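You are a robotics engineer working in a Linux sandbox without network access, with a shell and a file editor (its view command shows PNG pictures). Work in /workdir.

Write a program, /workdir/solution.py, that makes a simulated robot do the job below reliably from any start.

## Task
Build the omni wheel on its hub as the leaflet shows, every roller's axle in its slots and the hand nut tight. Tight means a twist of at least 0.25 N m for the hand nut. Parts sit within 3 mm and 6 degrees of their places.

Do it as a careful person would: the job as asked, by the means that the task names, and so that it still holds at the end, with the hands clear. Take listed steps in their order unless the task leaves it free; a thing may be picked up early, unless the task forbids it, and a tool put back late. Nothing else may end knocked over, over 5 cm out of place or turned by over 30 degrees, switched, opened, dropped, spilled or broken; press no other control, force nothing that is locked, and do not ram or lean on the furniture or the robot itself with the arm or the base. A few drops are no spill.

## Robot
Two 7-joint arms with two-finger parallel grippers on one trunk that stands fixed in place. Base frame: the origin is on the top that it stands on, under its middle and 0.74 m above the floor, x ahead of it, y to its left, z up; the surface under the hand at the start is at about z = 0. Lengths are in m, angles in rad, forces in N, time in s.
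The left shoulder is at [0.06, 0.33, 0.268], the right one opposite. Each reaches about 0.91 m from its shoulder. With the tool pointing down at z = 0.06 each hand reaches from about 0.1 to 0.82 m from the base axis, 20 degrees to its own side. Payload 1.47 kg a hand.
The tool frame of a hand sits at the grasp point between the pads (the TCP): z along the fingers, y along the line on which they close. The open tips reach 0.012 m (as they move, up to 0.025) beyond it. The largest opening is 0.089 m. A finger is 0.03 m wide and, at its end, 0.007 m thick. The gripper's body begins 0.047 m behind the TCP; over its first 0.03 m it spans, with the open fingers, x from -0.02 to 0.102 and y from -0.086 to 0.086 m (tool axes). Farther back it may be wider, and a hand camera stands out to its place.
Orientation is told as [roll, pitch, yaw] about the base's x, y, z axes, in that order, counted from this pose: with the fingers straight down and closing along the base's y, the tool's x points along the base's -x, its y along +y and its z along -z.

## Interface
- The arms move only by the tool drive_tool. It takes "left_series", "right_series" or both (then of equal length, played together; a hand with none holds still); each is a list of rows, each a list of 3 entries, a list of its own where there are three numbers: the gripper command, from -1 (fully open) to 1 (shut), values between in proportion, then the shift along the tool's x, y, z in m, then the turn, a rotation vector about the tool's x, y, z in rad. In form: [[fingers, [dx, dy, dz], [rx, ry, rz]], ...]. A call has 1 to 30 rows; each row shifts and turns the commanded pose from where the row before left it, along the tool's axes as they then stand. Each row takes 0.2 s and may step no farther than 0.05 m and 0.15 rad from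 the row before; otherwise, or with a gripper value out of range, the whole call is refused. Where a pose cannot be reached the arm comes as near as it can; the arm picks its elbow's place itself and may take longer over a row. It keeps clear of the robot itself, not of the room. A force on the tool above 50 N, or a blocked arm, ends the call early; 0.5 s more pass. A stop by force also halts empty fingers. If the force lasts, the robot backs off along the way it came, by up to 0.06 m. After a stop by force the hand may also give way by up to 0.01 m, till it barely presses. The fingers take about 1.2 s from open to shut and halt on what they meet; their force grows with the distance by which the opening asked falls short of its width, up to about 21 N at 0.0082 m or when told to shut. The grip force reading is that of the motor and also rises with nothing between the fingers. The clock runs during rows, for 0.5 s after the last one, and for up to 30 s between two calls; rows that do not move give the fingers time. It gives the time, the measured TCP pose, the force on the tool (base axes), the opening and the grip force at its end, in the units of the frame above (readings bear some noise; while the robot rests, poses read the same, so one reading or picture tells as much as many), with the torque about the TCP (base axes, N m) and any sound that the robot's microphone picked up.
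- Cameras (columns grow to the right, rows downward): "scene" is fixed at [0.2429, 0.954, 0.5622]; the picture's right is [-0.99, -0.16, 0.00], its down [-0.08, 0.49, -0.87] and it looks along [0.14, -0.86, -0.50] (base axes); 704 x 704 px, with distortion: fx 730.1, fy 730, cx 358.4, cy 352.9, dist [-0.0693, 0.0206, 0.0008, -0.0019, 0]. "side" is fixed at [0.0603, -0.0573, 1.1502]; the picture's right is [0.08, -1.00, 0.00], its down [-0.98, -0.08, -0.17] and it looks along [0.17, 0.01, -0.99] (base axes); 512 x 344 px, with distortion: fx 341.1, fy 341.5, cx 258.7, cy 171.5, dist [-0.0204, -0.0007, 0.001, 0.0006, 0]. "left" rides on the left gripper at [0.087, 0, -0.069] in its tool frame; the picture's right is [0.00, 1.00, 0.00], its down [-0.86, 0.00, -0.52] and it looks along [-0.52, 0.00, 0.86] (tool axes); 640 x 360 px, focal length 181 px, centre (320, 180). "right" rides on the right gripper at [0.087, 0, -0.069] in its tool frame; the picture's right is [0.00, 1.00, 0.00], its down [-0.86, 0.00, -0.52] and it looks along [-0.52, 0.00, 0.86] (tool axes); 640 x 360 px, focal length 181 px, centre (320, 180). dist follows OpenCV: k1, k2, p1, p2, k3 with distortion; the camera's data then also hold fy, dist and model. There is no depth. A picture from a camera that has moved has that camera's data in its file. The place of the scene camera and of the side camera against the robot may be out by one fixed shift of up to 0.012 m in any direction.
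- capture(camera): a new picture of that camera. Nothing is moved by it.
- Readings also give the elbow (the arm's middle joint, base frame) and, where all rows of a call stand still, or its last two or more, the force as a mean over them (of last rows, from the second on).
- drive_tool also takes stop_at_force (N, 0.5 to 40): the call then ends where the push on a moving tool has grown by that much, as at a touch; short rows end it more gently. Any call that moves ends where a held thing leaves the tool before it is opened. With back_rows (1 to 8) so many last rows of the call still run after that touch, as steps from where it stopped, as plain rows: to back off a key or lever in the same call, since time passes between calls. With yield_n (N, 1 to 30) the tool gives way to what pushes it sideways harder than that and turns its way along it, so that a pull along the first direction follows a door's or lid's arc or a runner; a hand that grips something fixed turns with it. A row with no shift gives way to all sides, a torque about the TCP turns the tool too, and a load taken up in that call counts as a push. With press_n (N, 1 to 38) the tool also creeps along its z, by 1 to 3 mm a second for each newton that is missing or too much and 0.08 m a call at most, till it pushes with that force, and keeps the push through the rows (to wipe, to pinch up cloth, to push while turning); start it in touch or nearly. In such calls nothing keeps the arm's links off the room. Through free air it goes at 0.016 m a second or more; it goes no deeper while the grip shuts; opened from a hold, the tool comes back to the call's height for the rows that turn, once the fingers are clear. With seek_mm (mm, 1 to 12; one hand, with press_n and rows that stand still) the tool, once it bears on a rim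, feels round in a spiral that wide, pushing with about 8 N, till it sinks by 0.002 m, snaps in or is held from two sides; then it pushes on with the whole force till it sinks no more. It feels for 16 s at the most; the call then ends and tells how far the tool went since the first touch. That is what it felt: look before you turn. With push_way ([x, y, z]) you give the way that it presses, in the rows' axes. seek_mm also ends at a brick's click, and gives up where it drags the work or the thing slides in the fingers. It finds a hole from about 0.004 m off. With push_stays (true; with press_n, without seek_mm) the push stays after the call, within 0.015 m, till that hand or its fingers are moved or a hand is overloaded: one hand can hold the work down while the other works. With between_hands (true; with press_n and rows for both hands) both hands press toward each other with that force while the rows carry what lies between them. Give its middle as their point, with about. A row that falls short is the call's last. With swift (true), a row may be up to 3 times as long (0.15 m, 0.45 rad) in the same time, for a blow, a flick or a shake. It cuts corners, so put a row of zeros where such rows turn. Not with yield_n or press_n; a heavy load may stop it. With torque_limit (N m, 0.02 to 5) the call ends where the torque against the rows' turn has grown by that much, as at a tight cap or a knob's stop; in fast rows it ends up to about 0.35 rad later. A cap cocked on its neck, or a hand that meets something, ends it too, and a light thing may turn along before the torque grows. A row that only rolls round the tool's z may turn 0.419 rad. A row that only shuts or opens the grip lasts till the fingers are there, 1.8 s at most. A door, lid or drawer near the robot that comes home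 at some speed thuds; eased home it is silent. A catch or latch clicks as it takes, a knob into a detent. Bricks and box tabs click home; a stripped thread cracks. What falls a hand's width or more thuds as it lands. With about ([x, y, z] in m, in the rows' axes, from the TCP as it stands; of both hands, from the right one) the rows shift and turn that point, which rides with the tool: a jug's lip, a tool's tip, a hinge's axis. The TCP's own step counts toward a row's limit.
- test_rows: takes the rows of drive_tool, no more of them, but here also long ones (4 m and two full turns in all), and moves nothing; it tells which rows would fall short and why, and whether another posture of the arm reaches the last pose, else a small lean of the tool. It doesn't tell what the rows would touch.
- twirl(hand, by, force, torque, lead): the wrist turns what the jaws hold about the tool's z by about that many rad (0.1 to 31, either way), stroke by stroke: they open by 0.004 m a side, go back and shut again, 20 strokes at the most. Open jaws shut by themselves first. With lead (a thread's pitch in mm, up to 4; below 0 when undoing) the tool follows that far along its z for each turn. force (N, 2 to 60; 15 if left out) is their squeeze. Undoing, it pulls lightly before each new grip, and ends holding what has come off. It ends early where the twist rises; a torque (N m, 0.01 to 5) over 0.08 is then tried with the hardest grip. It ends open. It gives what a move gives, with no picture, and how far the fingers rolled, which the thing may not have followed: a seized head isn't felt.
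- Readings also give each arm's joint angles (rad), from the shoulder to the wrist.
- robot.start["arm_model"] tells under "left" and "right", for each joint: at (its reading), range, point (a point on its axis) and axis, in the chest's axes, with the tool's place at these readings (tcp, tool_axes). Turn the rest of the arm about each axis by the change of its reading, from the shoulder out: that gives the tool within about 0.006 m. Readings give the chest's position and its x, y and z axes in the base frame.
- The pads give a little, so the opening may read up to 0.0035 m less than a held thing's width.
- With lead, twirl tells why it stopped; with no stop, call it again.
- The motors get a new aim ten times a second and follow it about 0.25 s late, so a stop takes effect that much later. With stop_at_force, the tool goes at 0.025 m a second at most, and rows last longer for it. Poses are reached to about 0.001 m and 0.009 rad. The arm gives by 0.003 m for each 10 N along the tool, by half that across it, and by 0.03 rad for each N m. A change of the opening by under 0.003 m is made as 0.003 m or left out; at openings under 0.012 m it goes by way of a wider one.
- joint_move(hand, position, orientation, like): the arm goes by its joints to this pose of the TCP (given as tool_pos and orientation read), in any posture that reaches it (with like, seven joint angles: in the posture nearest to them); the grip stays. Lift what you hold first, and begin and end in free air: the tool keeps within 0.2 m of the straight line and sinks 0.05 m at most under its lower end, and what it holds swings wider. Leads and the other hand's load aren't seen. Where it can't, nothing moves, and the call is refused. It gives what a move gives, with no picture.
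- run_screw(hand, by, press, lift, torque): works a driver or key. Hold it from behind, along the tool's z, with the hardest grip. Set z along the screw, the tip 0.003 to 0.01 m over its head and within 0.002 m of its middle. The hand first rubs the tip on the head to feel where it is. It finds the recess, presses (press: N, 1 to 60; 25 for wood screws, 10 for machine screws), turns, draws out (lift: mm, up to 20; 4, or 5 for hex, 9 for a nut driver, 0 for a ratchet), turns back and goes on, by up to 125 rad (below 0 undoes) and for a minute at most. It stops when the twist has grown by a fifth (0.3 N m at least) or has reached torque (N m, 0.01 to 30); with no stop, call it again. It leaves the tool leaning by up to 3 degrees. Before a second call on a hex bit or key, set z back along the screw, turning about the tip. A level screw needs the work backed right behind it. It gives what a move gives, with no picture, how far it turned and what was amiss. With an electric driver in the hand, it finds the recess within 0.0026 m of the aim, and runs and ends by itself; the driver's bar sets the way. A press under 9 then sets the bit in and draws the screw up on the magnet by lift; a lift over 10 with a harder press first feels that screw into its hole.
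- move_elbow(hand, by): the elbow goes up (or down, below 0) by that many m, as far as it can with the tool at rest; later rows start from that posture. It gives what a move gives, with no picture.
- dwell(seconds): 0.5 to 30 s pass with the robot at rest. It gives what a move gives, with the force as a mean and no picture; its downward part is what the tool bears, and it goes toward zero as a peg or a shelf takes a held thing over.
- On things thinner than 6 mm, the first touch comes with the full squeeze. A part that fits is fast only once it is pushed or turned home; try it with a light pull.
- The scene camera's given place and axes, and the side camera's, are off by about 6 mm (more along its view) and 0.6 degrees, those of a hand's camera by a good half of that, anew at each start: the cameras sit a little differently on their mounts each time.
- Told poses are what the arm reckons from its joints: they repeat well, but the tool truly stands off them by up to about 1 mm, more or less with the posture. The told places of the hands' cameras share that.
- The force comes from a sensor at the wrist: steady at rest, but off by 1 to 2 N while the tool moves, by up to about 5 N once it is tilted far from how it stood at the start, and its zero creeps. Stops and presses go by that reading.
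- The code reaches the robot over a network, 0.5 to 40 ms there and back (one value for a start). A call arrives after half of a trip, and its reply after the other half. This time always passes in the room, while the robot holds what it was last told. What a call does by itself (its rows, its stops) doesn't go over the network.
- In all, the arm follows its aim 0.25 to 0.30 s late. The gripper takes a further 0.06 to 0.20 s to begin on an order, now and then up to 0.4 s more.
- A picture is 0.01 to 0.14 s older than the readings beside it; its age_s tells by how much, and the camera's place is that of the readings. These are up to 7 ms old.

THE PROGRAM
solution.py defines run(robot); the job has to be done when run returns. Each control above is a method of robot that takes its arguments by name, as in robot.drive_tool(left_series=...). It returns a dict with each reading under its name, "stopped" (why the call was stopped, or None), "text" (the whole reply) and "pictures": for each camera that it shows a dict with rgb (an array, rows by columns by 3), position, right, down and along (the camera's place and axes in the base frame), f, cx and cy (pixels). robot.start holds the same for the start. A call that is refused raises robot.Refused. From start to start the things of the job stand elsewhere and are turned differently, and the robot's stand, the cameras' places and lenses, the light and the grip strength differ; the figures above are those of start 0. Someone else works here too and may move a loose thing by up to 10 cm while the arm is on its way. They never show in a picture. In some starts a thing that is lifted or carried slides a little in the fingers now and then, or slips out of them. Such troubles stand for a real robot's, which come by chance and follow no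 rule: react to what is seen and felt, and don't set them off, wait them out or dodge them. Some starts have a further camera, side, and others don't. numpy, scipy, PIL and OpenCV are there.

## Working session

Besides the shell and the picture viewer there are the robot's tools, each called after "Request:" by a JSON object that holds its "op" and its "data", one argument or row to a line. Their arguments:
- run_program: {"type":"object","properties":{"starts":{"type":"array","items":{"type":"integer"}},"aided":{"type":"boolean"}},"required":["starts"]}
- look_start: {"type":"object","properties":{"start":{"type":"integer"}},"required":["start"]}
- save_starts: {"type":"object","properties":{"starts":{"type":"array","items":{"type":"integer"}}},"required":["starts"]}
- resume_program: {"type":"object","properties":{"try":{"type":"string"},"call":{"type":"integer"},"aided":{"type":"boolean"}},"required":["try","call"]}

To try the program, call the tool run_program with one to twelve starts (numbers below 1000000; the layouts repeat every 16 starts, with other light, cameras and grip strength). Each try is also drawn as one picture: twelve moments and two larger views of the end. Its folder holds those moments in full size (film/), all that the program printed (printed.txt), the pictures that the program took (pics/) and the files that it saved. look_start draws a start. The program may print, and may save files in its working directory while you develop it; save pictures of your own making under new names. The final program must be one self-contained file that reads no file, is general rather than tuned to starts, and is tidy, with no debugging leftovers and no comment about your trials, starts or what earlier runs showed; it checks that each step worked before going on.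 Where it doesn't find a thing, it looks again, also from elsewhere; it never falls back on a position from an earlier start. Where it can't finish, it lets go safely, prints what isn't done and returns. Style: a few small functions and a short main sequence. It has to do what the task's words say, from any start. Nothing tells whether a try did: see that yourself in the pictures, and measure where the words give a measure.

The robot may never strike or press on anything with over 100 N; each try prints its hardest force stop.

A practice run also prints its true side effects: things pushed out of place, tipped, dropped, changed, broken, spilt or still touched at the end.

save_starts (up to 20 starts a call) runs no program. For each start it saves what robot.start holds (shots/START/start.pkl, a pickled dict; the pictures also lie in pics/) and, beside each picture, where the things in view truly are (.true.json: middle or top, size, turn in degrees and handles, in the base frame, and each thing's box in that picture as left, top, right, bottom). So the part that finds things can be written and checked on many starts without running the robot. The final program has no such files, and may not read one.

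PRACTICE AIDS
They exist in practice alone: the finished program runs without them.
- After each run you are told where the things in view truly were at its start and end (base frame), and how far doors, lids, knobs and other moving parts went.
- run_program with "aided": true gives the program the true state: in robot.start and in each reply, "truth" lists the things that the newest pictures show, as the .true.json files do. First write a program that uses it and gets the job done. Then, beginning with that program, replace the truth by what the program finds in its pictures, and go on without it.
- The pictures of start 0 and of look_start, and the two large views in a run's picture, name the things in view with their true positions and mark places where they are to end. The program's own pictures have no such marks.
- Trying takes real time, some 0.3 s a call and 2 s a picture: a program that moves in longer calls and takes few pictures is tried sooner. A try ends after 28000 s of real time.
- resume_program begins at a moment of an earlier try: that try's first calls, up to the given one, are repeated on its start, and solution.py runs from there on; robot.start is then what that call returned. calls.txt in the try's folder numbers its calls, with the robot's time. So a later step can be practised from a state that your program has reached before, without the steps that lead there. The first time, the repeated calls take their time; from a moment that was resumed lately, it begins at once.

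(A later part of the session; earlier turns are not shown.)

Request:
{"op": "run_program", "data": {
  "starts": [16,18,20,21,24,27,28,29,30,31],
  "aided": true
}}

```text
start 16: the program ran to its end; ended at 846 s after 653 calls; force stops 0; side effects: none; picture: runs/027_start16/film.png
truly, at the start (base frame, m): lower spider middle [0.248, 0.155, 0.005], turned -129.0 degrees; double spider middle [0.493, 0.187, 0.013], turned -102.0 degrees; top spider middle [0.447, 0.426, 0.008], turned 20.0 degrees; wheel roller middle [0.368, -0.372, 0.014], turned 8.0 degrees; wheel roller middle [0.56, -0.302, 0.014], turned -79.0 degrees; wheel roller middle [0.156, -0.087, 0.014], turned -47.0 degrees; wheel roller middle [0.22, 0.012, 0.014], turned -13.0 degrees; wheel roller middle [0.267, -0.105, 0.014], turned 104.0 degrees; wheel roller middle [0.495, -0.132, 0.014], turned 104.0 degrees; wheel roller middle [0.129, -0.211, 0.014], turned -94.0 degrees; wheel roller middle [0.484, -0.056, 0.014], turned -101.0 degrees; thick washer middle [0.442, 0.036, 0.005], turned 97.0 degrees; hand nut middle [0.573, -0.225, 0.009], turned 71.0 degrees; wheel hub middle [0.295, 0.0, 0.062], turned -90.0 degrees; wheel leaflet middle [0.687, 0.069, 0.133], turned -91.0 degrees
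truly, at the end (base frame, m): lower spider middle [0.295, 0.0, 0.04], turned -179.0 degrees; double spider middle [0.295, 0.0, 0.058], turned -179.0 degrees; top spider middle [0.295, 0.0, 0.078], turned -89.0 degrees; wheel roller middle [0.263, -0.034, 0.068], turned 46.0 degrees; wheel roller middle [0.328, 0.034, 0.068], turned 46.0 degrees; wheel roller middle [0.261, 0.032, 0.068], turned 136.0 degrees; wheel roller middle [0.342, 0.001, 0.042], turned -179.0 degrees; wheel roller middle [0.294, 0.047, 0.042], turned -89.0 degrees; wheel roller middle [0.296, -0.047, 0.042], turned 92.0 degrees; wheel roller middle [0.329, -0.033, 0.068], turned 136.0 degrees; wheel roller middle [0.248, -0.001, 0.042], turned 1.0 degrees; thick washer middle [0.295, 0.0, 0.09], turned -146.0 degrees; hand nut middle [0.295, 0.0, 0.104], turned -76.0 degrees; tennis ball middle [0.27, 0.31, 0.037], turned 88.0 degrees; small green dish middle [0.27, 0.31, 0.01], turned -92.0 degrees
washer: DROP 11 off 49 z 160 -> [(55, 80)]
hand nut: DROP 12 off 0 z 160 -> [(0, 111)]
The wheel is built.

start 18: the program ran to its end; ended at 1456 s after 1303 calls; force stops 0; side effects: none; picture: runs/027_start18/film.png
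truly, at the start (base frame, m): lower spider middle [0.128, 0.158, 0.005], turned 141.0 degrees; double spider middle [0.413, 0.159, 0.013], turned -99.0 degrees; top spider middle [0.439, 0.414, 0.008], turned -99.0 degrees; wheel roller middle [0.195, -0.11, 0.014], turned 55.0 degrees; wheel roller middle [0.114, -0.229, 0.014], turned 125.0 degrees; wheel roller middle [0.543, -0.255, 0.014], turned -99.0 degrees; wheel roller middle [0.4, -0.283, 0.018], turned 171.0 degrees; wheel roller middle [0.239, -0.037, 0.014], turned 120.0 degrees; wheel roller middle [0.246, -0.379, 0.014], turned -122.0 degrees; wheel roller middle [0.561, -0.052, 0.014], turned -157.0 degrees; wheel roller middle [0.352, -0.02, 0.014], turned -82.0 degrees; thick washer middle [0.42, 0.034, 0.005], turned 166.0 degrees; hand nut middle [0.551, 0.199, 0.009], turned -36.0 degrees; wheel hub middle [0.295, 0.05, 0.062], turned -90.0 degrees; tennis ball middle [0.289, 0.368, 0.037], turned 112.0 degrees; small green dish middle [0.289, 0.368, 0.01], turned -68.0 degrees
truly, at the end (base frame, m): lower spider middle [0.301, 0.05, 0.053], turned 0.0 degrees; double spider middle [0.303, 0.05, 0.07], turned -90.0 degrees; top spider middle [0.305, 0.05, 0.09], turned 90.0 degrees; wheel roller middle [0.301, 0.097, 0.054], turned 90.0 degrees; wheel roller middle [0.272, 0.016, 0.084], turned -134.0 degrees; wheel roller middle [0.255, 0.05, 0.06], turned 0.0 degrees; wheel roller middle [0.337, 0.083, 0.076], turned -134.0 degrees; wheel roller middle [0.338, 0.017, 0.076], turned 135.0 degrees; wheel roller middle [0.272, 0.083, 0.084], turned 135.0 degrees; wheel roller middle [0.301, 0.003, 0.054], turned 90.0 degrees; wheel roller middle [0.348, 0.05, 0.049], turned 0.0 degrees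; thick washer middle [0.307, 0.05, 0.102], turned -167.0 degrees; hand nut middle [0.313, 0.085, 0.098], turned -60.0 degrees; tennis ball middle [0.289, 0.368, 0.037], turned 112.0 degrees; small green dish middle [0.289, 0.368, 0.01], turned -68.0 degrees
lower spider: DROP 0 off 6 z 160 -> [(1, 82)]
double spider: DROP 5 off 1 z 160 -> [(1, 58)]
washer: DROP 11 off 1 z 160 -> [(1, 91)]
hand nut: DROP 12 off 1 z 138 -> [(1, 111)]
hand nut: it fell off the stud
hand nut: it is not where it was
hand nut: the fingers met something
hand nut: it is not where it was
hand nut: the fingers met something
hand nut: it is not where it was
hand nut: the fingers met something
hand nut: it is not where it was
hand nut: it is not where it was
Not finished: the hand nut could not be fitted. Left to fit: hand nut

start 20: the program ran to its end; ended at 1712 s after 1350 calls; force stops 0; side effects: none; picture: runs/027_start20/film.png
truly, at the start (base frame, m): lower spider middle [0.182, 0.184, 0.005], turned -142.0 degrees; double spider middle [0.382, 0.226, 0.013], turned -20.0 degrees; top spider middle [0.371, 0.491, 0.008], turned -145.0 degrees; wheel roller middle [0.061, 0.094, 0.014], turned 31.0 degrees; wheel roller middle [0.357, -0.272, 0.022], turned 116.0 degrees; wheel roller middle [0.369, -0.059, 0.016], turned -3.0 degrees; wheel roller middle [0.197, -0.274, 0.014], turned 63.0 degrees; wheel roller middle [0.496, -0.294, 0.014], turned 51.0 degrees; wheel roller middle [0.321, -0.045, 0.014], turned -129.0 degrees; wheel roller middle [0.071, -0.076, 0.014], turned 73.0 degrees; wheel roller middle [0.368, 0.073, 0.014], turned -161.0 degrees; thick washer middle [0.116, 0.017, 0.005], turned 91.0 degrees; hand nut middle [0.453, 0.01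, 0.009], turned 26.0 degrees; wheel hub middle [0.245, 0.05, 0.062], turned -90.0 degrees; wheel leaflet middle [0.63, 0.062, 0.133], turned -89.0 degrees; tennis ball middle [0.188, 0.378, 0.037], turned 66.0 degrees
truly, at the end (base frame, m): lower spider middle [0.245, 0.05, 0.04], turned 91.0 degrees; double spider middle [0.245, 0.05, 0.058], turned -89.0 degrees; top spider middle [0.245, 0.05, 0.078], turned -89.0 degrees; wheel roller middle [0.279, 0.018, 0.068], turned -148.0 degrees; wheel roller middle [0.278, 0.084, 0.068], turned 46.0 degrees; wheel roller middle [0.198, 0.05, 0.042], turned 1.0 degrees; wheel roller middle [0.212, 0.083, 0.068], turned 136.0 degrees; wheel roller middle [0.245, 0.097, 0.042], turned 91.0 degrees; wheel roller middle [0.246, 0.004, 0.042], turned 91.0 degrees; wheel roller middle [0.212, 0.017, 0.068], turned 46.0 degrees; wheel roller middle [0.292, 0.051, 0.042], turned -179.0 degrees; thick washer middle [0.245, 0.051, 0.09], turned -64.0 degrees; hand nut middle [0.245, 0.05, 0.104], turned -80.0 degrees; tennis ball middle [0.188, 0.378, 0.037], turned 66.0 degrees; small green dish middle [0.188, 0.378, 0.01], turned -114.0 degrees
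roller: DROP 3 off 60 z 174 -> [(88, 15)]
roller: DROP 4 off 67 z 168 -> [(303, 15)]
double spider: DROP 5 off 0 z 160 -> [(1, 91)]
roller: DROP 6 off 0 z 206 -> [(203, 15)]
roller: DROP 8 off 1 z 205 -> [(172, 26)]
roller: DROP 9 off 0 z 206 -> [(37, 97)]
top spider: DROP 10 off 31 z 161 -> [(125, 12)]
washer: DROP 11 off 3 z 137 -> [(1, 91)]
hand nut: DROP 12 off 37 z 160 -> [(39, 87)]
The wheel is built.

start 21: the program ran to its end; ended at 2644 s after 1758 calls; force stops 0; side effects: none; picture: runs/027_start21/film.png
truly, at the start (base frame, m): lower spider middle [0.213, 0.176, 0.005], turned 145.0 degrees; double spider middle [0.445, 0.164, 0.013], turned -175.0 degrees; top spider middle [0.433, 0.332, 0.008], turned 144.0 degrees; wheel roller middle [0.396, 0.051, 0.014], turned 173.0 degrees; wheel roller middle [0.461, -0.177, 0.015], turned -90.0 degrees; wheel roller middle [0.28, -0.377, 0.014], turned -166.0 degrees; wheel roller middle [0.177, -0.268, 0.014], turned -172.0 degrees; wheel roller middle [0.466, 0.048, 0.014], turned -139.0 degrees; wheel roller middle [0.464, -0.365, 0.014], turned -60.0 degrees; wheel roller middle [0.198, -0.06, 0.014], turned -136.0 degrees; wheel roller middle [0.363, -0.183, 0.018], turned 174.0 degrees; thick washer middle [0.502, -0.258, 0.005], turned 121.0 degrees; hand nut middle [0.505, -0.065, 0.009], turned -23.0 degrees; wheel hub middle [0.295, 0.05, 0.062], turned -90.0 degrees; wheel leaflet middle [0.678, 0.065, 0.133], turned -91.0 degrees; tennis ball middle [0.255, 0.336, 0.037], turned 93.0 degrees
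truly, at the end (base frame, m): lower spider middle [0.295, 0.05, 0.041], turned -91.0 degrees; double spider middle [0.295, 0.05, 0.058], turned 179.0 degrees; top spider middle [0.295, 0.05, 0.079], turned 89.0 degrees; wheel roller middle [0.342, 0.049, 0.042], turned 179.0 degrees; wheel roller middle [0.329, 0.082, 0.068], turned 44.0 degrees; wheel roller middle [0.262, 0.084, 0.068], turned -46.0 degrees; wheel roller middle [0.327, 0.016, 0.068], turned -46.0 degrees; wheel roller middle [0.248, 0.051, 0.042], turned 179.0 degrees; wheel roller middle [0.295, 0.003, 0.042], turned 89.0 degrees; wheel roller middle [0.296, 0.097, 0.042], turned -91.0 degrees; wheel roller middle [0.261, 0.017, 0.068], turned 44.0 degrees; thick washer middle [0.296, 0.05, 0.091], turned -159.0 degrees; hand nut middle [0.419, 0.041, 0.009], turned 120.0 degrees; tennis ball middle [0.255, 0.336, 0.037], turned 93.0 degrees; small green dish middle [0.255, 0.336, 0.01], turned -87.0 degrees
lower spider: DROP 0 off 65 z 160 -> [(80, 23)]
roller: DROP 3 off 9 z 178 -> [(205, 15)]
roller: DROP 4 off 0 z 180 -> [(167, 15)]
double spider: stopped in row 6 (right hand): the held thing left the tool; the commanded pose is now the measured one
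roller: DROP 8 off 0 z 206 -> [(268, 16)]
top spider: DROP 10 off 0 z 138 -> [(1, 79)]
washer: DROP 11 off 0 z 136 -> [(1, 91)]
hand nut: DROP 12 off 53 z 160 -> [(127, 9)]
hand nut: it does not run down the stud
hand nut: it does not run down the stud
hand nut: it was not found
hand nut: it was not found
hand nut: it was not found
hand nut: it was not found
hand nut: it was not found
hand nut: it was not found
hand nut: it was not found
Not finished: the hand nut could not be fitted. Left to fit: hand nut

start 24: the program crashed; ended at 520 s after 442 calls; force stops 0; side effects: none; picture: runs/027_start24/film.png
truly, at the start (base frame, m): lower spider middle [0.409, 0.147, 0.005], turned -10.0 degrees; double spider middle [0.432, 0.307, 0.013], turned -84.0 degrees; top spider middle [0.438, 0.47, 0.008], turned 5.0 degrees; wheel roller middle [0.287, 0.265, 0.014], turned 53.0 degrees; wheel roller middle [0.242, -0.352, 0.014], turned -156.0 degrees; wheel roller middle [0.344, -0.32, 0.014], turned -144.0 degrees; wheel roller middle [0.375, 0.029, 0.014], turned 127.0 degrees; wheel roller middle [0.402, 0.098, 0.015], turned 98.0 degrees; wheel roller middle [0.186, -0.041, 0.014], turned -99.0 degrees; wheel roller middle [0.452, -0.22, 0.014], turned 91.0 degrees; wheel roller middle [0.229, -0.265, 0.014], turned -133.0 degrees; thick washer middle [0.098, -0.053, 0.005], turned -28.0 degrees; hand nut middle [0.465, -0.156, 0.009], turned -75.0 degrees; wheel hub middle [0.245, 0.1, 0.062], turned -90.0 degrees; wheel leaflet middle [0.638, 0.047, 0.133], turned -85.0 degrees; tennis ball middle [0.219, 0.381, 0.037], turned 61.0 degrees
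truly, at the end (base frame, m): lower spider middle [0.245, 0.101, 0.041], turned -90.0 degrees; double spider middle [0.245, 0.101, 0.058], turned -91.0 degrees; top spider middle [0.438, 0.47, 0.008], turned 5.0 degrees; wheel roller middle [0.279, 0.134, 0.068], turned 44.0 degrees; wheel roller middle [0.17, 0.085, 0.029], turned 110.0 degrees; wheel roller middle [0.278, 0.067, 0.068], turned 134.0 degrees; wheel roller middle [0.245, 0.148, 0.042], turned -90.0 degrees; wheel roller middle [0.244, 0.054, 0.042], turned 90.0 degrees; wheel roller middle [0.292, 0.1, 0.042], turned 0.0 degrees; wheel roller middle [0.198, 0.101, 0.042], turned 180.0 degrees; wheel roller middle [0.213, 0.134, 0.068], turned -46.0 degrees; thick washer middle [0.098, -0.053, 0.005], turned -28.0 degrees; hand nut middle [0.465, -0.156, 0.009], turned -75.0 degrees; wheel hub middle [0.245, 0.1, 0.062], turned -90.0 degrees; tennis ball middle [0.219, 0.381, 0.037], turned 61.0 degrees; small green dish middle [0.219, 0.381, 0.01], turned -119.0 degrees
roller: DROP 9 off 0 z 207 -> [(77, 29)]
Traceback (most recent call last):
  File "solution.py", line 1239, in run
    with contextlib.redirect_stdout(out): _run(robot)
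                                          ~~~~^^^^^^^
  File "solution.py", line 1204, in run
    bench.install(step)
    ~~~~~~~~~~~~~^^^^^^
  File "solution.py", line 1188, in install
    self.advance(kind)
    ~~~~~~~~~~~~^^^^^^
  File "solution.py", line 1150, in advance
    thing, grip, target, final = self.choose(things, things[0].kind is kind)
                                 ~~~~~~~~~~~^^^^^^^^^^^^^^^^^^^^^^^^^^^^^^^^
  File "solution.py", line 957, in choose
    if arm.reaches(tool, grip.opening) and arm.reaches(raised(tool, CRUISE + 0.03), grip.opening):
       ~~~~~~~~~~~^^^^^^^^^^^^^^^^^^^^
  File "solution.py", line 574, in reaches
    text = self.robot.test_rows(**self.series(path[::-1][::len(path) // 8 + 1][::-1], command(opening)))['text']
           ~~~~~~~~~~~~~~~~~~~~^^^^^^^^^^^^^^^^^^^^^^^^^^^^^^^^^^^^^^^^^^^^^^^^^^^^^^^^^^^^^^^^^^^^^^^^^
Refused: 2.407004766445783 is not a number from -1.5 to 1.5

start 27: the program ran to its end; ended at 1766 s after 1415 calls; force stops 0; side effects: none; picture: runs/027_start27/film.png
truly, at the start (base frame, m): lower spider middle [0.17, 0.048, 0.005], turned -116.0 degrees; double spider middle [0.454, 0.126, 0.013], turned 67.0 degrees; top spider middle [0.504, 0.328, 0.008], turned 103.0 degrees; wheel roller middle [0.163, -0.03, 0.014], turned -101.0 degrees; wheel roller middle [0.172, -0.234, 0.014], turned -90.0 degrees; wheel roller middle [0.383, -0.126, 0.015], turned -64.0 degrees; wheel roller middle [0.227, -0.475, 0.014], turned 9.0 degrees; wheel roller middle [0.154, -0.09, 0.014], turned 120.0 degrees; wheel roller middle [0.431, -0.457, 0.014], turned -85.0 degrees; wheel roller middle [0.47, -0.167, 0.014], turned -12.0 degrees; wheel roller middle [0.413, -0.013, 0.014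], turned 161.0 degrees; thick washer middle [0.511, -0.038, 0.005], turned -127.0 degrees; hand nut middle [0.498, -0.31, 0.009], turned -104.0 degrees; wheel hub middle [0.295, -0.05, 0.062], turned -90.0 degrees; wheel leaflet middle [0.687, -0.109, 0.133], turned -85.0 degrees
truly, at the end (base frame, m): lower spider middle [0.295, -0.05, 0.04], turned -178.0 degrees; double spider middle [0.295, -0.05, 0.058], turned 91.0 degrees; top spider middle [0.295, -0.05, 0.078], turned 1.0 degrees; wheel roller middle [0.342, -0.048, 0.042], turned -178.0 degrees; wheel roller middle [0.263, -0.084, 0.068], turned -73.0 degrees; wheel roller middle [0.329, -0.083, 0.068], turned -72.0 degrees; wheel roller middle [0.297, -0.097, 0.042], turned -88.0 degrees; wheel roller middle [0.248, -0.051, 0.042], turned 2.0 degrees; wheel roller middle [0.327, -0.016, 0.068], turned 46.0 degrees; wheel roller middle [0.261, -0.018, 0.068], turned 136.0 degrees; wheel roller middle [0.294, -0.003, 0.042], turned -88.0 degrees; thick washer middle [0.296, -0.049, 0.09], turned 46.0 degrees; hand nut middle [0.295, -0.05, 0.104], turned 102.0 degrees
roller: DROP 1 off 38 z 173 -> [(207, 15)]
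TIP -1 [('lower ', 0.041), ('wheel ', 0.042), ('wheel ', 0.042), ('wheel ', 0.062)]
roller: DROP 3 off 8 z 179 -> [(161, 15), (102, 15)]
roller: DROP 4 off 37 z 178 -> [(95, 15)]
roller: DROP 8 off 1 z 206 -> [(49, 70)]
top spider: DROP 10 off 0 z 138 -> [(0, 79)]
washer: DROP 11 off 10 z 160 -> [(28, 88)]
washer: it is not where it was
washer: it is not where it was
washer: there is no way to take it
washer: there is no way to take it
washer: there is no way to take it
washer: there is no way to take it
washer: it is not where it was
washer: it is not where it was
The wheel is built.

start 28: the program ran to its end; ended at 1913 s after 1685 calls; force stops 0; side effects: none; picture: runs/027_start28/film.png
truly, at the start (base frame, m): lower spider middle [0.123, 0.188, 0.005], turned 122.0 degrees; double spider middle [0.414, 0.319, 0.013], turned -86.0 degrees; top spider middle [0.455, 0.492, 0.008], turned 123.0 degrees; wheel roller middle [0.293, 0.278, 0.014], turned 62.0 degrees; wheel roller middle [0.536, 0.054, 0.014], turned 153.0 degrees; wheel roller middle [0.502, -0.043, 0.014], turned -131.0 degrees; wheel roller middle [0.58, -0.117, 0.014], turned 124.0 degrees; wheel roller middle [0.237, -0.278, 0.014], turned 1.0 degrees; wheel roller middle [0.238, 0.036, 0.014], turned 89.0 degrees; wheel roller middle [0.492, -0.167, 0.014], turned 58.0 degrees; wheel roller middle [0.439, 0.072, 0.014], turned 48.0 degrees; thick washer middle [0.5, 0.14, 0.005], turned -88.0 degrees; hand nut middle [0.433, 0.161, 0.009], turned 68.0 degrees; wheel hub middle [0.295, 0.15, 0.062], turned -90.0 degrees; wheel leaflet middle [0.703, 0.191, 0.133], turned -92.0 degrees; tennis ball middle [0.159, 0.446, 0.037], turned 92.0 degrees
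truly, at the end (base frame, m): lower spider middle [0.295, 0.15, 0.041], turned 90.0 degrees; double spider middle [0.295, 0.15, 0.058], turned 0.0 degrees; top spider middle [0.295, 0.15, 0.079], turned 0.0 degrees; wheel roller middle [0.328, 0.183, 0.068], turned 45.0 degrees; wheel roller middle [0.262, 0.183, 0.068], turned 60.0 degrees; wheel roller middle [0.295, 0.103, 0.042], turned 90.0 degrees; wheel roller middle [0.328, 0.117, 0.068], turned 135.0 degrees; wheel roller middle [0.262, 0.117, 0.068], turned -135.0 degrees; wheel roller middle [0.295, 0.197, 0.042], turned -90.0 degrees; wheel roller middle [0.342, 0.15, 0.042], turned 0.0 degrees; wheel roller middle [0.248, 0.15, 0.042], turned -180.0 degrees; thick washer middle [0.295, 0.15, 0.091], turned 165.0 degrees; hand nut middle [0.383, 0.151, 0.017], turned -55.0 degrees; tennis ball middle [0.159, 0.446, 0.037], turned 92.0 degrees; small green dish middle [0.159, 0.446, 0.01], turned -88.0 degrees
TIP 0 [('lower ', 0.041), ('wheel ', 0.042), ('wheel ', 0.042), ('wheel ', 0.062)]
double spider: DROP 5 off 0 z 145 -> [(1, 91)]
double spider: right hand out of reach, approached as far as the arm can
roller: DROP 6 off 0 z 206 -> [(271, 15)]
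washer: DROP 11 off 50 z 160 -> [(54, 83)]
hand nut: DROP 12 off 68 z 159 -> [(87, 17)]
hand nut: it was not found
hand nut: it was not found
hand nut: it was not found
hand nut: it was not found
hand nut: it was not found
hand nut: it was not found
hand nut: it was not found
hand nut: there is no way to take it
hand nut: there is no way to take it
Not finished: the hand nut could not be fitted. Left to fit: hand nut

start 29: the program ran to its end; ended at 1202 s after 934 calls; force stops 0; side effects: none; picture: runs/027_start29/film.png
truly, at the start (base frame, m): lower spider middle [0.151, 0.147, 0.005], turned 24.0 degrees; double spider middle [0.485, 0.089, 0.013], turned -148.0 degrees; top spider middle [0.409, 0.285, 0.008], turned 88.0 degrees; wheel roller middle [0.337, 0.074, 0.014], turned -4.0 degrees; wheel roller middle [0.509, -0.303, 0.014], turned 82.0 degrees; wheel roller middle [0.425, -0.06, 0.014], turned -32.0 degrees; wheel roller middle [0.165, -0.154, 0.014], turned -30.0 degrees; wheel roller middle [0.269, -0.287, 0.015], turned -80.0 degrees; wheel roller middle [0.233, -0.15, 0.014], turned 171.0 degrees; wheel roller middle [0.3, -0.512, 0.014], turned 122.0 degrees; wheel roller middle [0.346, -0.285, 0.018], turned 104.0 degrees; thick washer middle [0.206, -0.029, 0.005], turned 80.0 degrees; hand nut middle [0.286, 0.16, 0.009], turned -7.0 degrees; wheel hub middle [0.295, -0.05, 0.062], turned -90.0 degrees; wheel leaflet middle [0.695, -0.022, 0.133], turned -87.0 degrees; tennis ball middle [0.215, 0.289, 0.037], turned 97.0 degrees
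truly, at the end (base frame, m): lower spider middle [0.295, -0.05, 0.04], turned 91.0 degrees; double spider middle [0.295, -0.05, 0.058], turned -179.0 degrees; top spider middle [0.295, -0.05, 0.078], turned 1.0 degrees; wheel roller middle [0.342, -0.049, 0.042], turned 1.0 degrees; wheel roller middle [0.294, -0.003, 0.042], turned 91.0 degrees; wheel roller middle [0.248, -0.051, 0.042], turned -179.0 degrees; wheel roller middle [0.328, -0.083, 0.068], turned -44.0 degrees; wheel roller middle [0.262, -0.084, 0.068], turned -134.0 degrees; wheel roller middle [0.327, -0.016, 0.068], turned 46.0 degrees; wheel roller middle [0.295, -0.097, 0.042], turned 91.0 degrees; wheel roller middle [0.261, -0.018, 0.068], turned -44.0 degrees; thick washer middle [0.295, -0.05, 0.09], turned -108.0 degrees; hand nut middle [0.295, -0.05, 0.104], turned 159.0 degrees; tennis ball middle [0.215, 0.289, 0.037], turned 97.0 degrees; small green dish middle [0.215, 0.289, 0.01], turned -83.0 degrees
lower spider: DROP 0 off 43 z 160 -> [(63, 21)]
roller: DROP 1 off 1 z 180 -> [(160, 15)]
TIP -1 [('lower ', 0.041), ('wheel ', 0.042), ('wheel ', 0.042), ('wheel ', 0.062)]
double spider: stopped in row 7 (right hand): the held thing left the tool; the commanded pose is now the measured one
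swing refused (188.0 -173.4 190.0 y-34) [ 0.52 -1.32  0.19  3.86  0.1   0.11 -0.  ]
roller: left hand out of reach, approached as far as the arm can
swing refused (168.0 -171.7 200.0 y53) [ 0.51 -1.36  0.2   5.43  0.   -0.    0.  ]
top spider: stopped in row 3 (left hand): the held thing left the tool; the commanded pose is now the measured one
hand nut: DROP 12 off 1 z 138 -> [(1, 111)]
The wheel is built.

start 30: the program ran to its end; ended at 1065 s after 806 calls; force stops 0; side effects: none; picture: runs/027_start30/film.png
truly, at the start (base frame, m): lower spider middle [0.284, 0.244, 0.005], turned 16.0 degrees; double spider middle [0.459, 0.248, 0.013], turned -103.0 degrees; top spider middle [0.455, 0.441, 0.008], turned -36.0 degrees; wheel roller middle [0.29, -0.007, 0.015], turned -19.0 degrees; wheel roller middle [0.156, 0.088, 0.014], turned -95.0 degrees; wheel roller middle [0.223, -0.112, 0.014], turned -71.0 degrees; wheel roller middle [0.363, -0.022, 0.018], turned 77.0 degrees; wheel roller middle [0.474, 0.114, 0.014], turned 162.0 degrees; wheel roller middle [0.505, -0.078, 0.014], turned 103.0 degrees; wheel roller middle [0.123, -0.229, 0.014], turned -5.0 degrees; wheel roller middle [0.463, -0.21, 0.014], turned -10.0 degrees; thick washer middle [0.502, 0.037, 0.005], turned 101.0 degrees; hand nut middle [0.393, 0.054, 0.009], turned 154.0 degrees; wheel hub middle [0.295, 0.1, 0.062], turned -90.0 degrees; wheel leaflet middle [0.676, 0.063, 0.133], turned -88.0 degrees; tennis ball middle [0.188, 0.436, 0.037], turned 76.0 degrees
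truly, at the end (base frame, m): lower spider middle [0.295, 0.1, 0.04], turned 1.0 degrees; double spider middle [0.295, 0.1, 0.058], turned -178.0 degrees; top spider middle [0.295, 0.1, 0.078], turned -89.0 degrees; wheel roller middle [0.261, 0.132, 0.068], turned -43.0 degrees; wheel roller middle [0.248, 0.099, 0.042], turned 1.0 degrees; wheel roller middle [0.296, 0.053, 0.042], turned -89.0 degrees; wheel roller middle [0.329, 0.067, 0.068], turned -44.0 degrees; wheel roller middle [0.294, 0.147, 0.042], turned -89.0 degrees; wheel roller middle [0.342, 0.101, 0.042], turned -179.0 degrees; wheel roller middle [0.263, 0.066, 0.068], turned 104.0 degrees; wheel roller middle [0.328, 0.134, 0.068], turned 46.0 degrees; thick washer middle [0.295, 0.1, 0.09], turned -105.0 degrees; hand nut middle [0.295, 0.1, 0.104], turned 102.0 degrees; tennis ball middle [0.188, 0.436, 0.037], turned 76.0 degrees; small green dish middle [0.188, 0.436, 0.01], turned -104.0 degrees
roller: DROP 1 off 1 z 180 -> [(144, 15)]
roller: DROP 6 off 0 z 206 -> [(1, 117)]
roller: DROP 9 off 0 z 206 -> [(146, 15)]
hand nut: DROP 12 off 62 z 160 -> [(169, 9)]
The wheel is built.

start 31: the program ran to its end; ended at 1137 s after 842 calls; force stops 0; side effects: none; picture: runs/027_start31/film.png
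truly, at the start (base frame, m): lower spider middle [0.153, 0.196, 0.005], turned -142.0 degrees; double spider middle [0.428, 0.239, 0.013], turned 159.0 degrees; top spider middle [0.405, 0.42, 0.008], turned 148.0 degrees; wheel roller middle [0.567, -0.236, 0.014], turned 130.0 degrees; wheel roller middle [0.368, -0.023, 0.014], turned 19.0 degrees; wheel roller middle [0.12, -0.091, 0.014], turned -140.0 degrees; wheel roller middle [0.179, -0.007, 0.014], turned 84.0 degrees; wheel roller middle [0.448, -0.049, 0.014], turned 15.0 degrees; wheel roller middle [0.202, -0.222, 0.014], turned 156.0 degrees; wheel roller middle [0.295, -0.377, 0.014], turned -48.0 degrees; wheel roller middle [0.314, -0.125, 0.018], turned -72.0 degrees; thick washer middle [0.554, 0.096, 0.005], turned 120.0 degrees; hand nut middle [0.384, 0.081, 0.009], turned -114.0 degrees; wheel hub middle [0.295, 0.05, 0.062], turned -90.0 degrees; wheel leaflet middle [0.703, 0.068, 0.133], turned -91.0 degrees; tennis ball middle [0.196, 0.411, 0.037], turned 72.0 degrees
truly, at the end (base frame, m): lower spider middle [0.295, 0.05, 0.04], turned -178.0 degrees; double spider middle [0.295, 0.05, 0.058], turned -179.0 degrees; top spider middle [0.295, 0.05, 0.078], turned 1.0 degrees; wheel roller middle [0.294, 0.097, 0.042], turned -89.0 degrees; wheel roller middle [0.342, 0.051, 0.042], turned 2.0 degrees; wheel roller middle [0.262, 0.016, 0.068], turned -134.0 degrees; wheel roller middle [0.327, 0.084, 0.068], turned -134.0 degrees; wheel roller middle [0.248, 0.049, 0.042], turned -179.0 degrees; wheel roller middle [0.328, 0.018, 0.068], turned 136.0 degrees; wheel roller middle [0.296, 0.003, 0.042], turned -88.0 degrees; wheel roller middle [0.261, 0.082, 0.068], turned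 -44.0 degrees; thick washer middle [0.294, 0.05, 0.09], turned -122.0 degrees; hand nut middle [0.295, 0.05, 0.104], turned 160.0 degrees; tennis ball middle [0.196, 0.411, 0.037], turned 72.0 degrees; small green dish middle [0.196, 0.411, 0.01], turned -108.0 degrees
roller: DROP 1 off 54 z 171 -> [(203, 15)]
TIP -1 [('lower ', 0.041), ('wheel ', 0.042), ('wheel ', 0.042), ('wheel ', 0.062)]
roller: DROP 6 off 1 z 207 -> [(180, 15)]
top spider: DROP 10 off 0 z 138 -> [(0, 79)]
washer: DROP 11 off 48 z 160 -> [(50, 84)]
hand nut: DROP 12 off 11 z 160 -> [(98, 9)]
The wheel is built.
```

```bash
cd /workdir; grep -A22 'DROP 12' runs/027_start18/log.txt | grep -v '^test' | cut -c1-210; echo =====; grep -A40 'DROP 12' runs/027_start21/log.txt | grep -v '^test' | cut -c1-200 | head -32; echo ====; grep -B6 -A3 'out of reach' runs/027_start29/log.txt runs/027_start28/log.txt -h | cut -c1-300 | grep -v '^find'
```

```text
hand nut: DROP 12 off 1 z 138 -> [(1, 111)]
stopped stopped in row 10 (left hand): the force on the tool changed by as much as was asked; the commanded pose now l (420.0 39.5 38.7 y-120) [0.4, -0.7, 1.7] 0.0341
find leaflet []
find hand nut [(0.85, '(419.1 41.4 -0.0 y-0)')]
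PLAN hand nut right 2.4 (419.1 41.4 -0.0 y60) [ 0.    0.   -0.03  0.    0.   -1.05] 0.035 0.049 seat (295.2 50.7 95.2 y-120) [ 0.52  0.8   0.03  5.    0.   -0.    0.  ] [ 0.45  1.02  0.12  2.07 -0.    0.    0. 
again (420.4 40.4 -0.0 y60) [-0.22 -1.59  0.    0.   -0.   -2.02] 1.0
again (420.2 40.2 -0.0 y60) [-0.3   0.04 -0.   -0.    0.    5.34] 0.928
grasp 0.0349 0.0341 (420.1 40.2 28.8 y-60) [-0.12  0.02  0.32]
in hand [-0.05  0.    0.58] [11.21  0.09  5.3 ] 0.76 0.0341
stopped stopped in row 3 (right hand): the force on the tool changed by as much as was asked; the commanded pose now l (295.3 51.0 139.1 y119) [-0.4, 0.0, 1.3] 0.0341
lowered 15.1 [  0.43   0.12 -15.1    2.     0.01   2.18]
twirl 4 the grip shut on nothing 3.665 (296.3 51.4 140.3 y91) 0.0 867.3
check (295.4 51.4 108.5 y-153) 0.1732
hand nut: it fell off the stud
find leaflet [(0.57, '(616.0 -4.0 0.0 y-0)'), (0.47, '(614.0 84.0 0.0 y-0)')]
find hand nut []
hunt hand nut 0.4409 (312.1 82.4 90.2 y-58) [0.18 0.28 0.94]
=====
hand nut: DROP 12 off 53 z 160 -> [(127, 9)]
find hand nut [(0.15, '(420.1 83.9 -0.0 y60)')]
hunt hand nut 0.2494 (419.9 78.6 -3.9 y60) [-0.05 -0.02  1.  ]
PLAN hand nut left 2.4 (419.9 78.6 0.0 y120) [ 0.    0.   -0.03  0.    0.   -1.05] 0.035 0.049 seat (295.7 50.0 95.2 y0) [ 0.44 -0.61  0.03  3.76  0.   -0.    0.  ] [ 0.37 -0.87  0.12  1.92 -0.    0. 
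again (419.9 78.8 -0.0 y121) [ 0.23 -0.12 -0.   -0.    0.    2.75] 0.946
again (420.2 78.8 -0.0 y120) [-0.15 -0.3  -0.   -0.    0.   -7.8 ] 0.8503
grasp 0.0349 0.034 (420.0 78.7 28.7 y-0) [-0.25 -0.14  0.22]
in hand [-0.19 -0.    5.48] [ 1.65 27.31  4.29] 0.77 0.034
stopped stopped in row 6 (left hand): the force on the tool changed by as much as was asked; the commanded pose now li (295.9 50.0 132.0 y-120) [-1.4, -0.6, 0.4] 0.034
lowered 2.8166 [ 0.02 -0.15 -2.82 -3.    0.   -1.8 ]
twirl 4 None 3.997 (294.6 47.9 133.0 y-168) 0.0508 1188.2
check (294.4 49.9 92.7 y-46) 0.4662
twirl 12 None 12.008 (295.2 50.8 123.4 y-136) 0.0512 1240.9
check (295.0 50.9 91.0 y-15) 0.5229
twirl 12 None 12.008 (295.0 50.5 123.6 y-104) 0.0512 1293.8
check (295.2 50.1 90.7 y17) 0.5359
twirl 12 None 12.008 (295.3 50.6 123.6 y-72) 0.0512 1347.5
check (295.7 50.6 91.0 y49) 0.5766
twirl 12 None 12.008 (294.7 50.5 123.0 y-40) 0.0512 1400.5
check (295.1 50.1 91.0 y81) 0.6234
twirl 12 None 12.008 (294.1 50.4 125.0 y172) 0.0512 1444.2
check (294.7 50.2 90.9 y-67) 0.6586
twirl 12 None 12.008 (294.8 51.6 123.0 y-155) 0.0512 1497.0
check (295.1 50.9 91.2 y-35) 0.6097
twirl -31 it has come off its thread and is still held -5.236 (295.3 49.8 129.9 y145) 0.034 1508.3
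hand nut: it does not run down the stud
stopped stopped in row 12 (left hand): the force on the tool changed by as much as was asked; the commanded pose now l (420.1 40.6 28.7 y-120) [-0.4, 0.4, 0.8] 0.034
find hand nut [(0.29, '(421.3 40.5 -0.0 y58)')]
PLAN hand nut right 2.4 (421.3 40.5 -0.0 y58) [ 0.    0.   -0.03  0.    0.   -1.05] 0.035 0.049 seat (295.7 49.6 95.2 y-120) [ 0.52  0.8   0.03  5.02 -0.   -0.    0.  ] [ 0.45  1.02  0.12  2.07 -0.   
====
test left (170.0 -157.2 31.1 y-34) [ 0.5  -1.35  0.03  3.89  0.1   0.11 -0.  ] every row is in reach
test left (188.0 -173.4 190.0 y-34) [ 0.52 -1.32  0.19  3.86  0.1   0.11 -0.  ] every row is in reach
test left (327.6 -82.5 93.8 y-45) [ 0.49 -1.    0.09  3.35  0.    0.   -0.  ] every row is in reach
PLAN roller left 2.6 (168.2 -155.6 15.7 y55) [ 0.    0.   -0.02  0.    0.   -1.57] 0.058 0.072 seat (327.6 -82.5 68.2 y45) [ 0.5  -1.35  0.03  3.89  0.1   0.11 -0.  ] [ 0.49 -1.    0.08  3.35  0.    0.   -0.  ] 668.1
test left (139.1 -139.8 199.0 y-34) [ 0.48 -1.4   0.2   3.94  0.1   0.11 -0.  ] left hand would fall short: row 6 (row 6: the arm would meet the other arm; short by 0.015 m and 0.175 rad; no clear posture reaches the last pose from here; it does with the tool turned by [-0.209, 0
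swing refused (188.0 -173.4 190.0 y-34) [ 0.52 -1.32  0.19  3.86  0.1   0.11 -0.  ]
stopped left hand out of reach, approached as far as the arm can (197.5 -163.9 189.8 y-46) [-1.1, 0.2, 0.1] 0.072
roller: left hand out of reach, approached as far as the arm can
--
test right (295.1 150.1 90.8 y-45) [ 0.53  1.12  0.09  5.04 -0.    0.    0.  ] every row is in reach
PLAN double spider right 0.3 (295.0 150.6 78.5 y-90) [ 0.    0.   -0.04  0.    0.   -0.79] 0.058 0.072 seat (295.1 150.1 45.2 y90) [ 0.53  1.11  0.11  1.89  0.2   0.02 -0.  ] [ 0.53  1.12  0.08  5.04 -0.    0.    0.  ] 360.2
test right (339.5 86.2 180.7 y136) [ 0.5   0.98  0.18  1.76  0.2   0.02 -0.  ] every row is in reach
again (294.6 150.7 78.5 y-90) [-0.13 -0.34 -0.03 -0.71 -0.06  3.44] 0.9407
again (294.6 150.9 78.5 y-90) [-0.22 -0.02 -0.05  0.25  0.02 -1.23] 0.8157
grasp 0.058 0.0581 (295.3 143.6 113.8 y136) [ 0.06 -0.12  0.51]
stopped right hand out of reach, approached as far as the arm can (296.5 149.1 146.5 y-77) [0.5, 0.8, -1.2] 0.0581
double spider: right hand out of reach, approached as far as the arm can
test right (180.0 -0.0 46.1 y-75) [ 0.35  1.22  0.05  5.67 -0.    0.    0.  ] every row is in reach
stopped stopped in row 10 (right hand): the force on the tool changed by as much as was asked; the commanded pose now  (179.5 -0.6 43.1 y-75) [0.2, 0.5, 0.6] 0.0581
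```

```bash
cd /workdir; wc -l dev/*.py; cat dev/build.sh
```

```text
    25 dev/an.py
    36 dev/base.py
    30 dev/dbg.py
    22 dev/e1.py
    47 dev/e2.py
    44 dev/e3.py
    20 dev/e4.py
    22 dev/e5.py
    21 dev/e6.py
    28 dev/e7.py
    27 dev/fing.py
   115 dev/fit.py
    78 dev/head.py
    25 dev/hset.py
   476 dev/job.py
   271 dev/job_old.py
    88 dev/meas.py
    44 dev/mkset.py
   154 dev/motion.py
    73 dev/off.py
    80 dev/plan.py
    17 dev/resume.py
    23 dev/roll.py
   149 dev/shapes.py
     6 dev/sheet.py
    32 dev/spid.py
   275 dev/vision.py
    23 dev/x1.py
    39 dev/x2.py
    31 dev/x3.py
  2321 total
#!/bin/bash
# usage: build.sh [final]
cd /workdir/dev
if [ "$1" = final ]; then cat head.py shapes.py vision.py motion.py plan.py job.py | grep -v '#dbg' > ../solution.py
else cat head.py shapes.py vision.py motion.py plan.py job.py dbg.py $1 > ../solution.py; fi
python -m py_compile ../solution.py && wc -l ../solution.py
```

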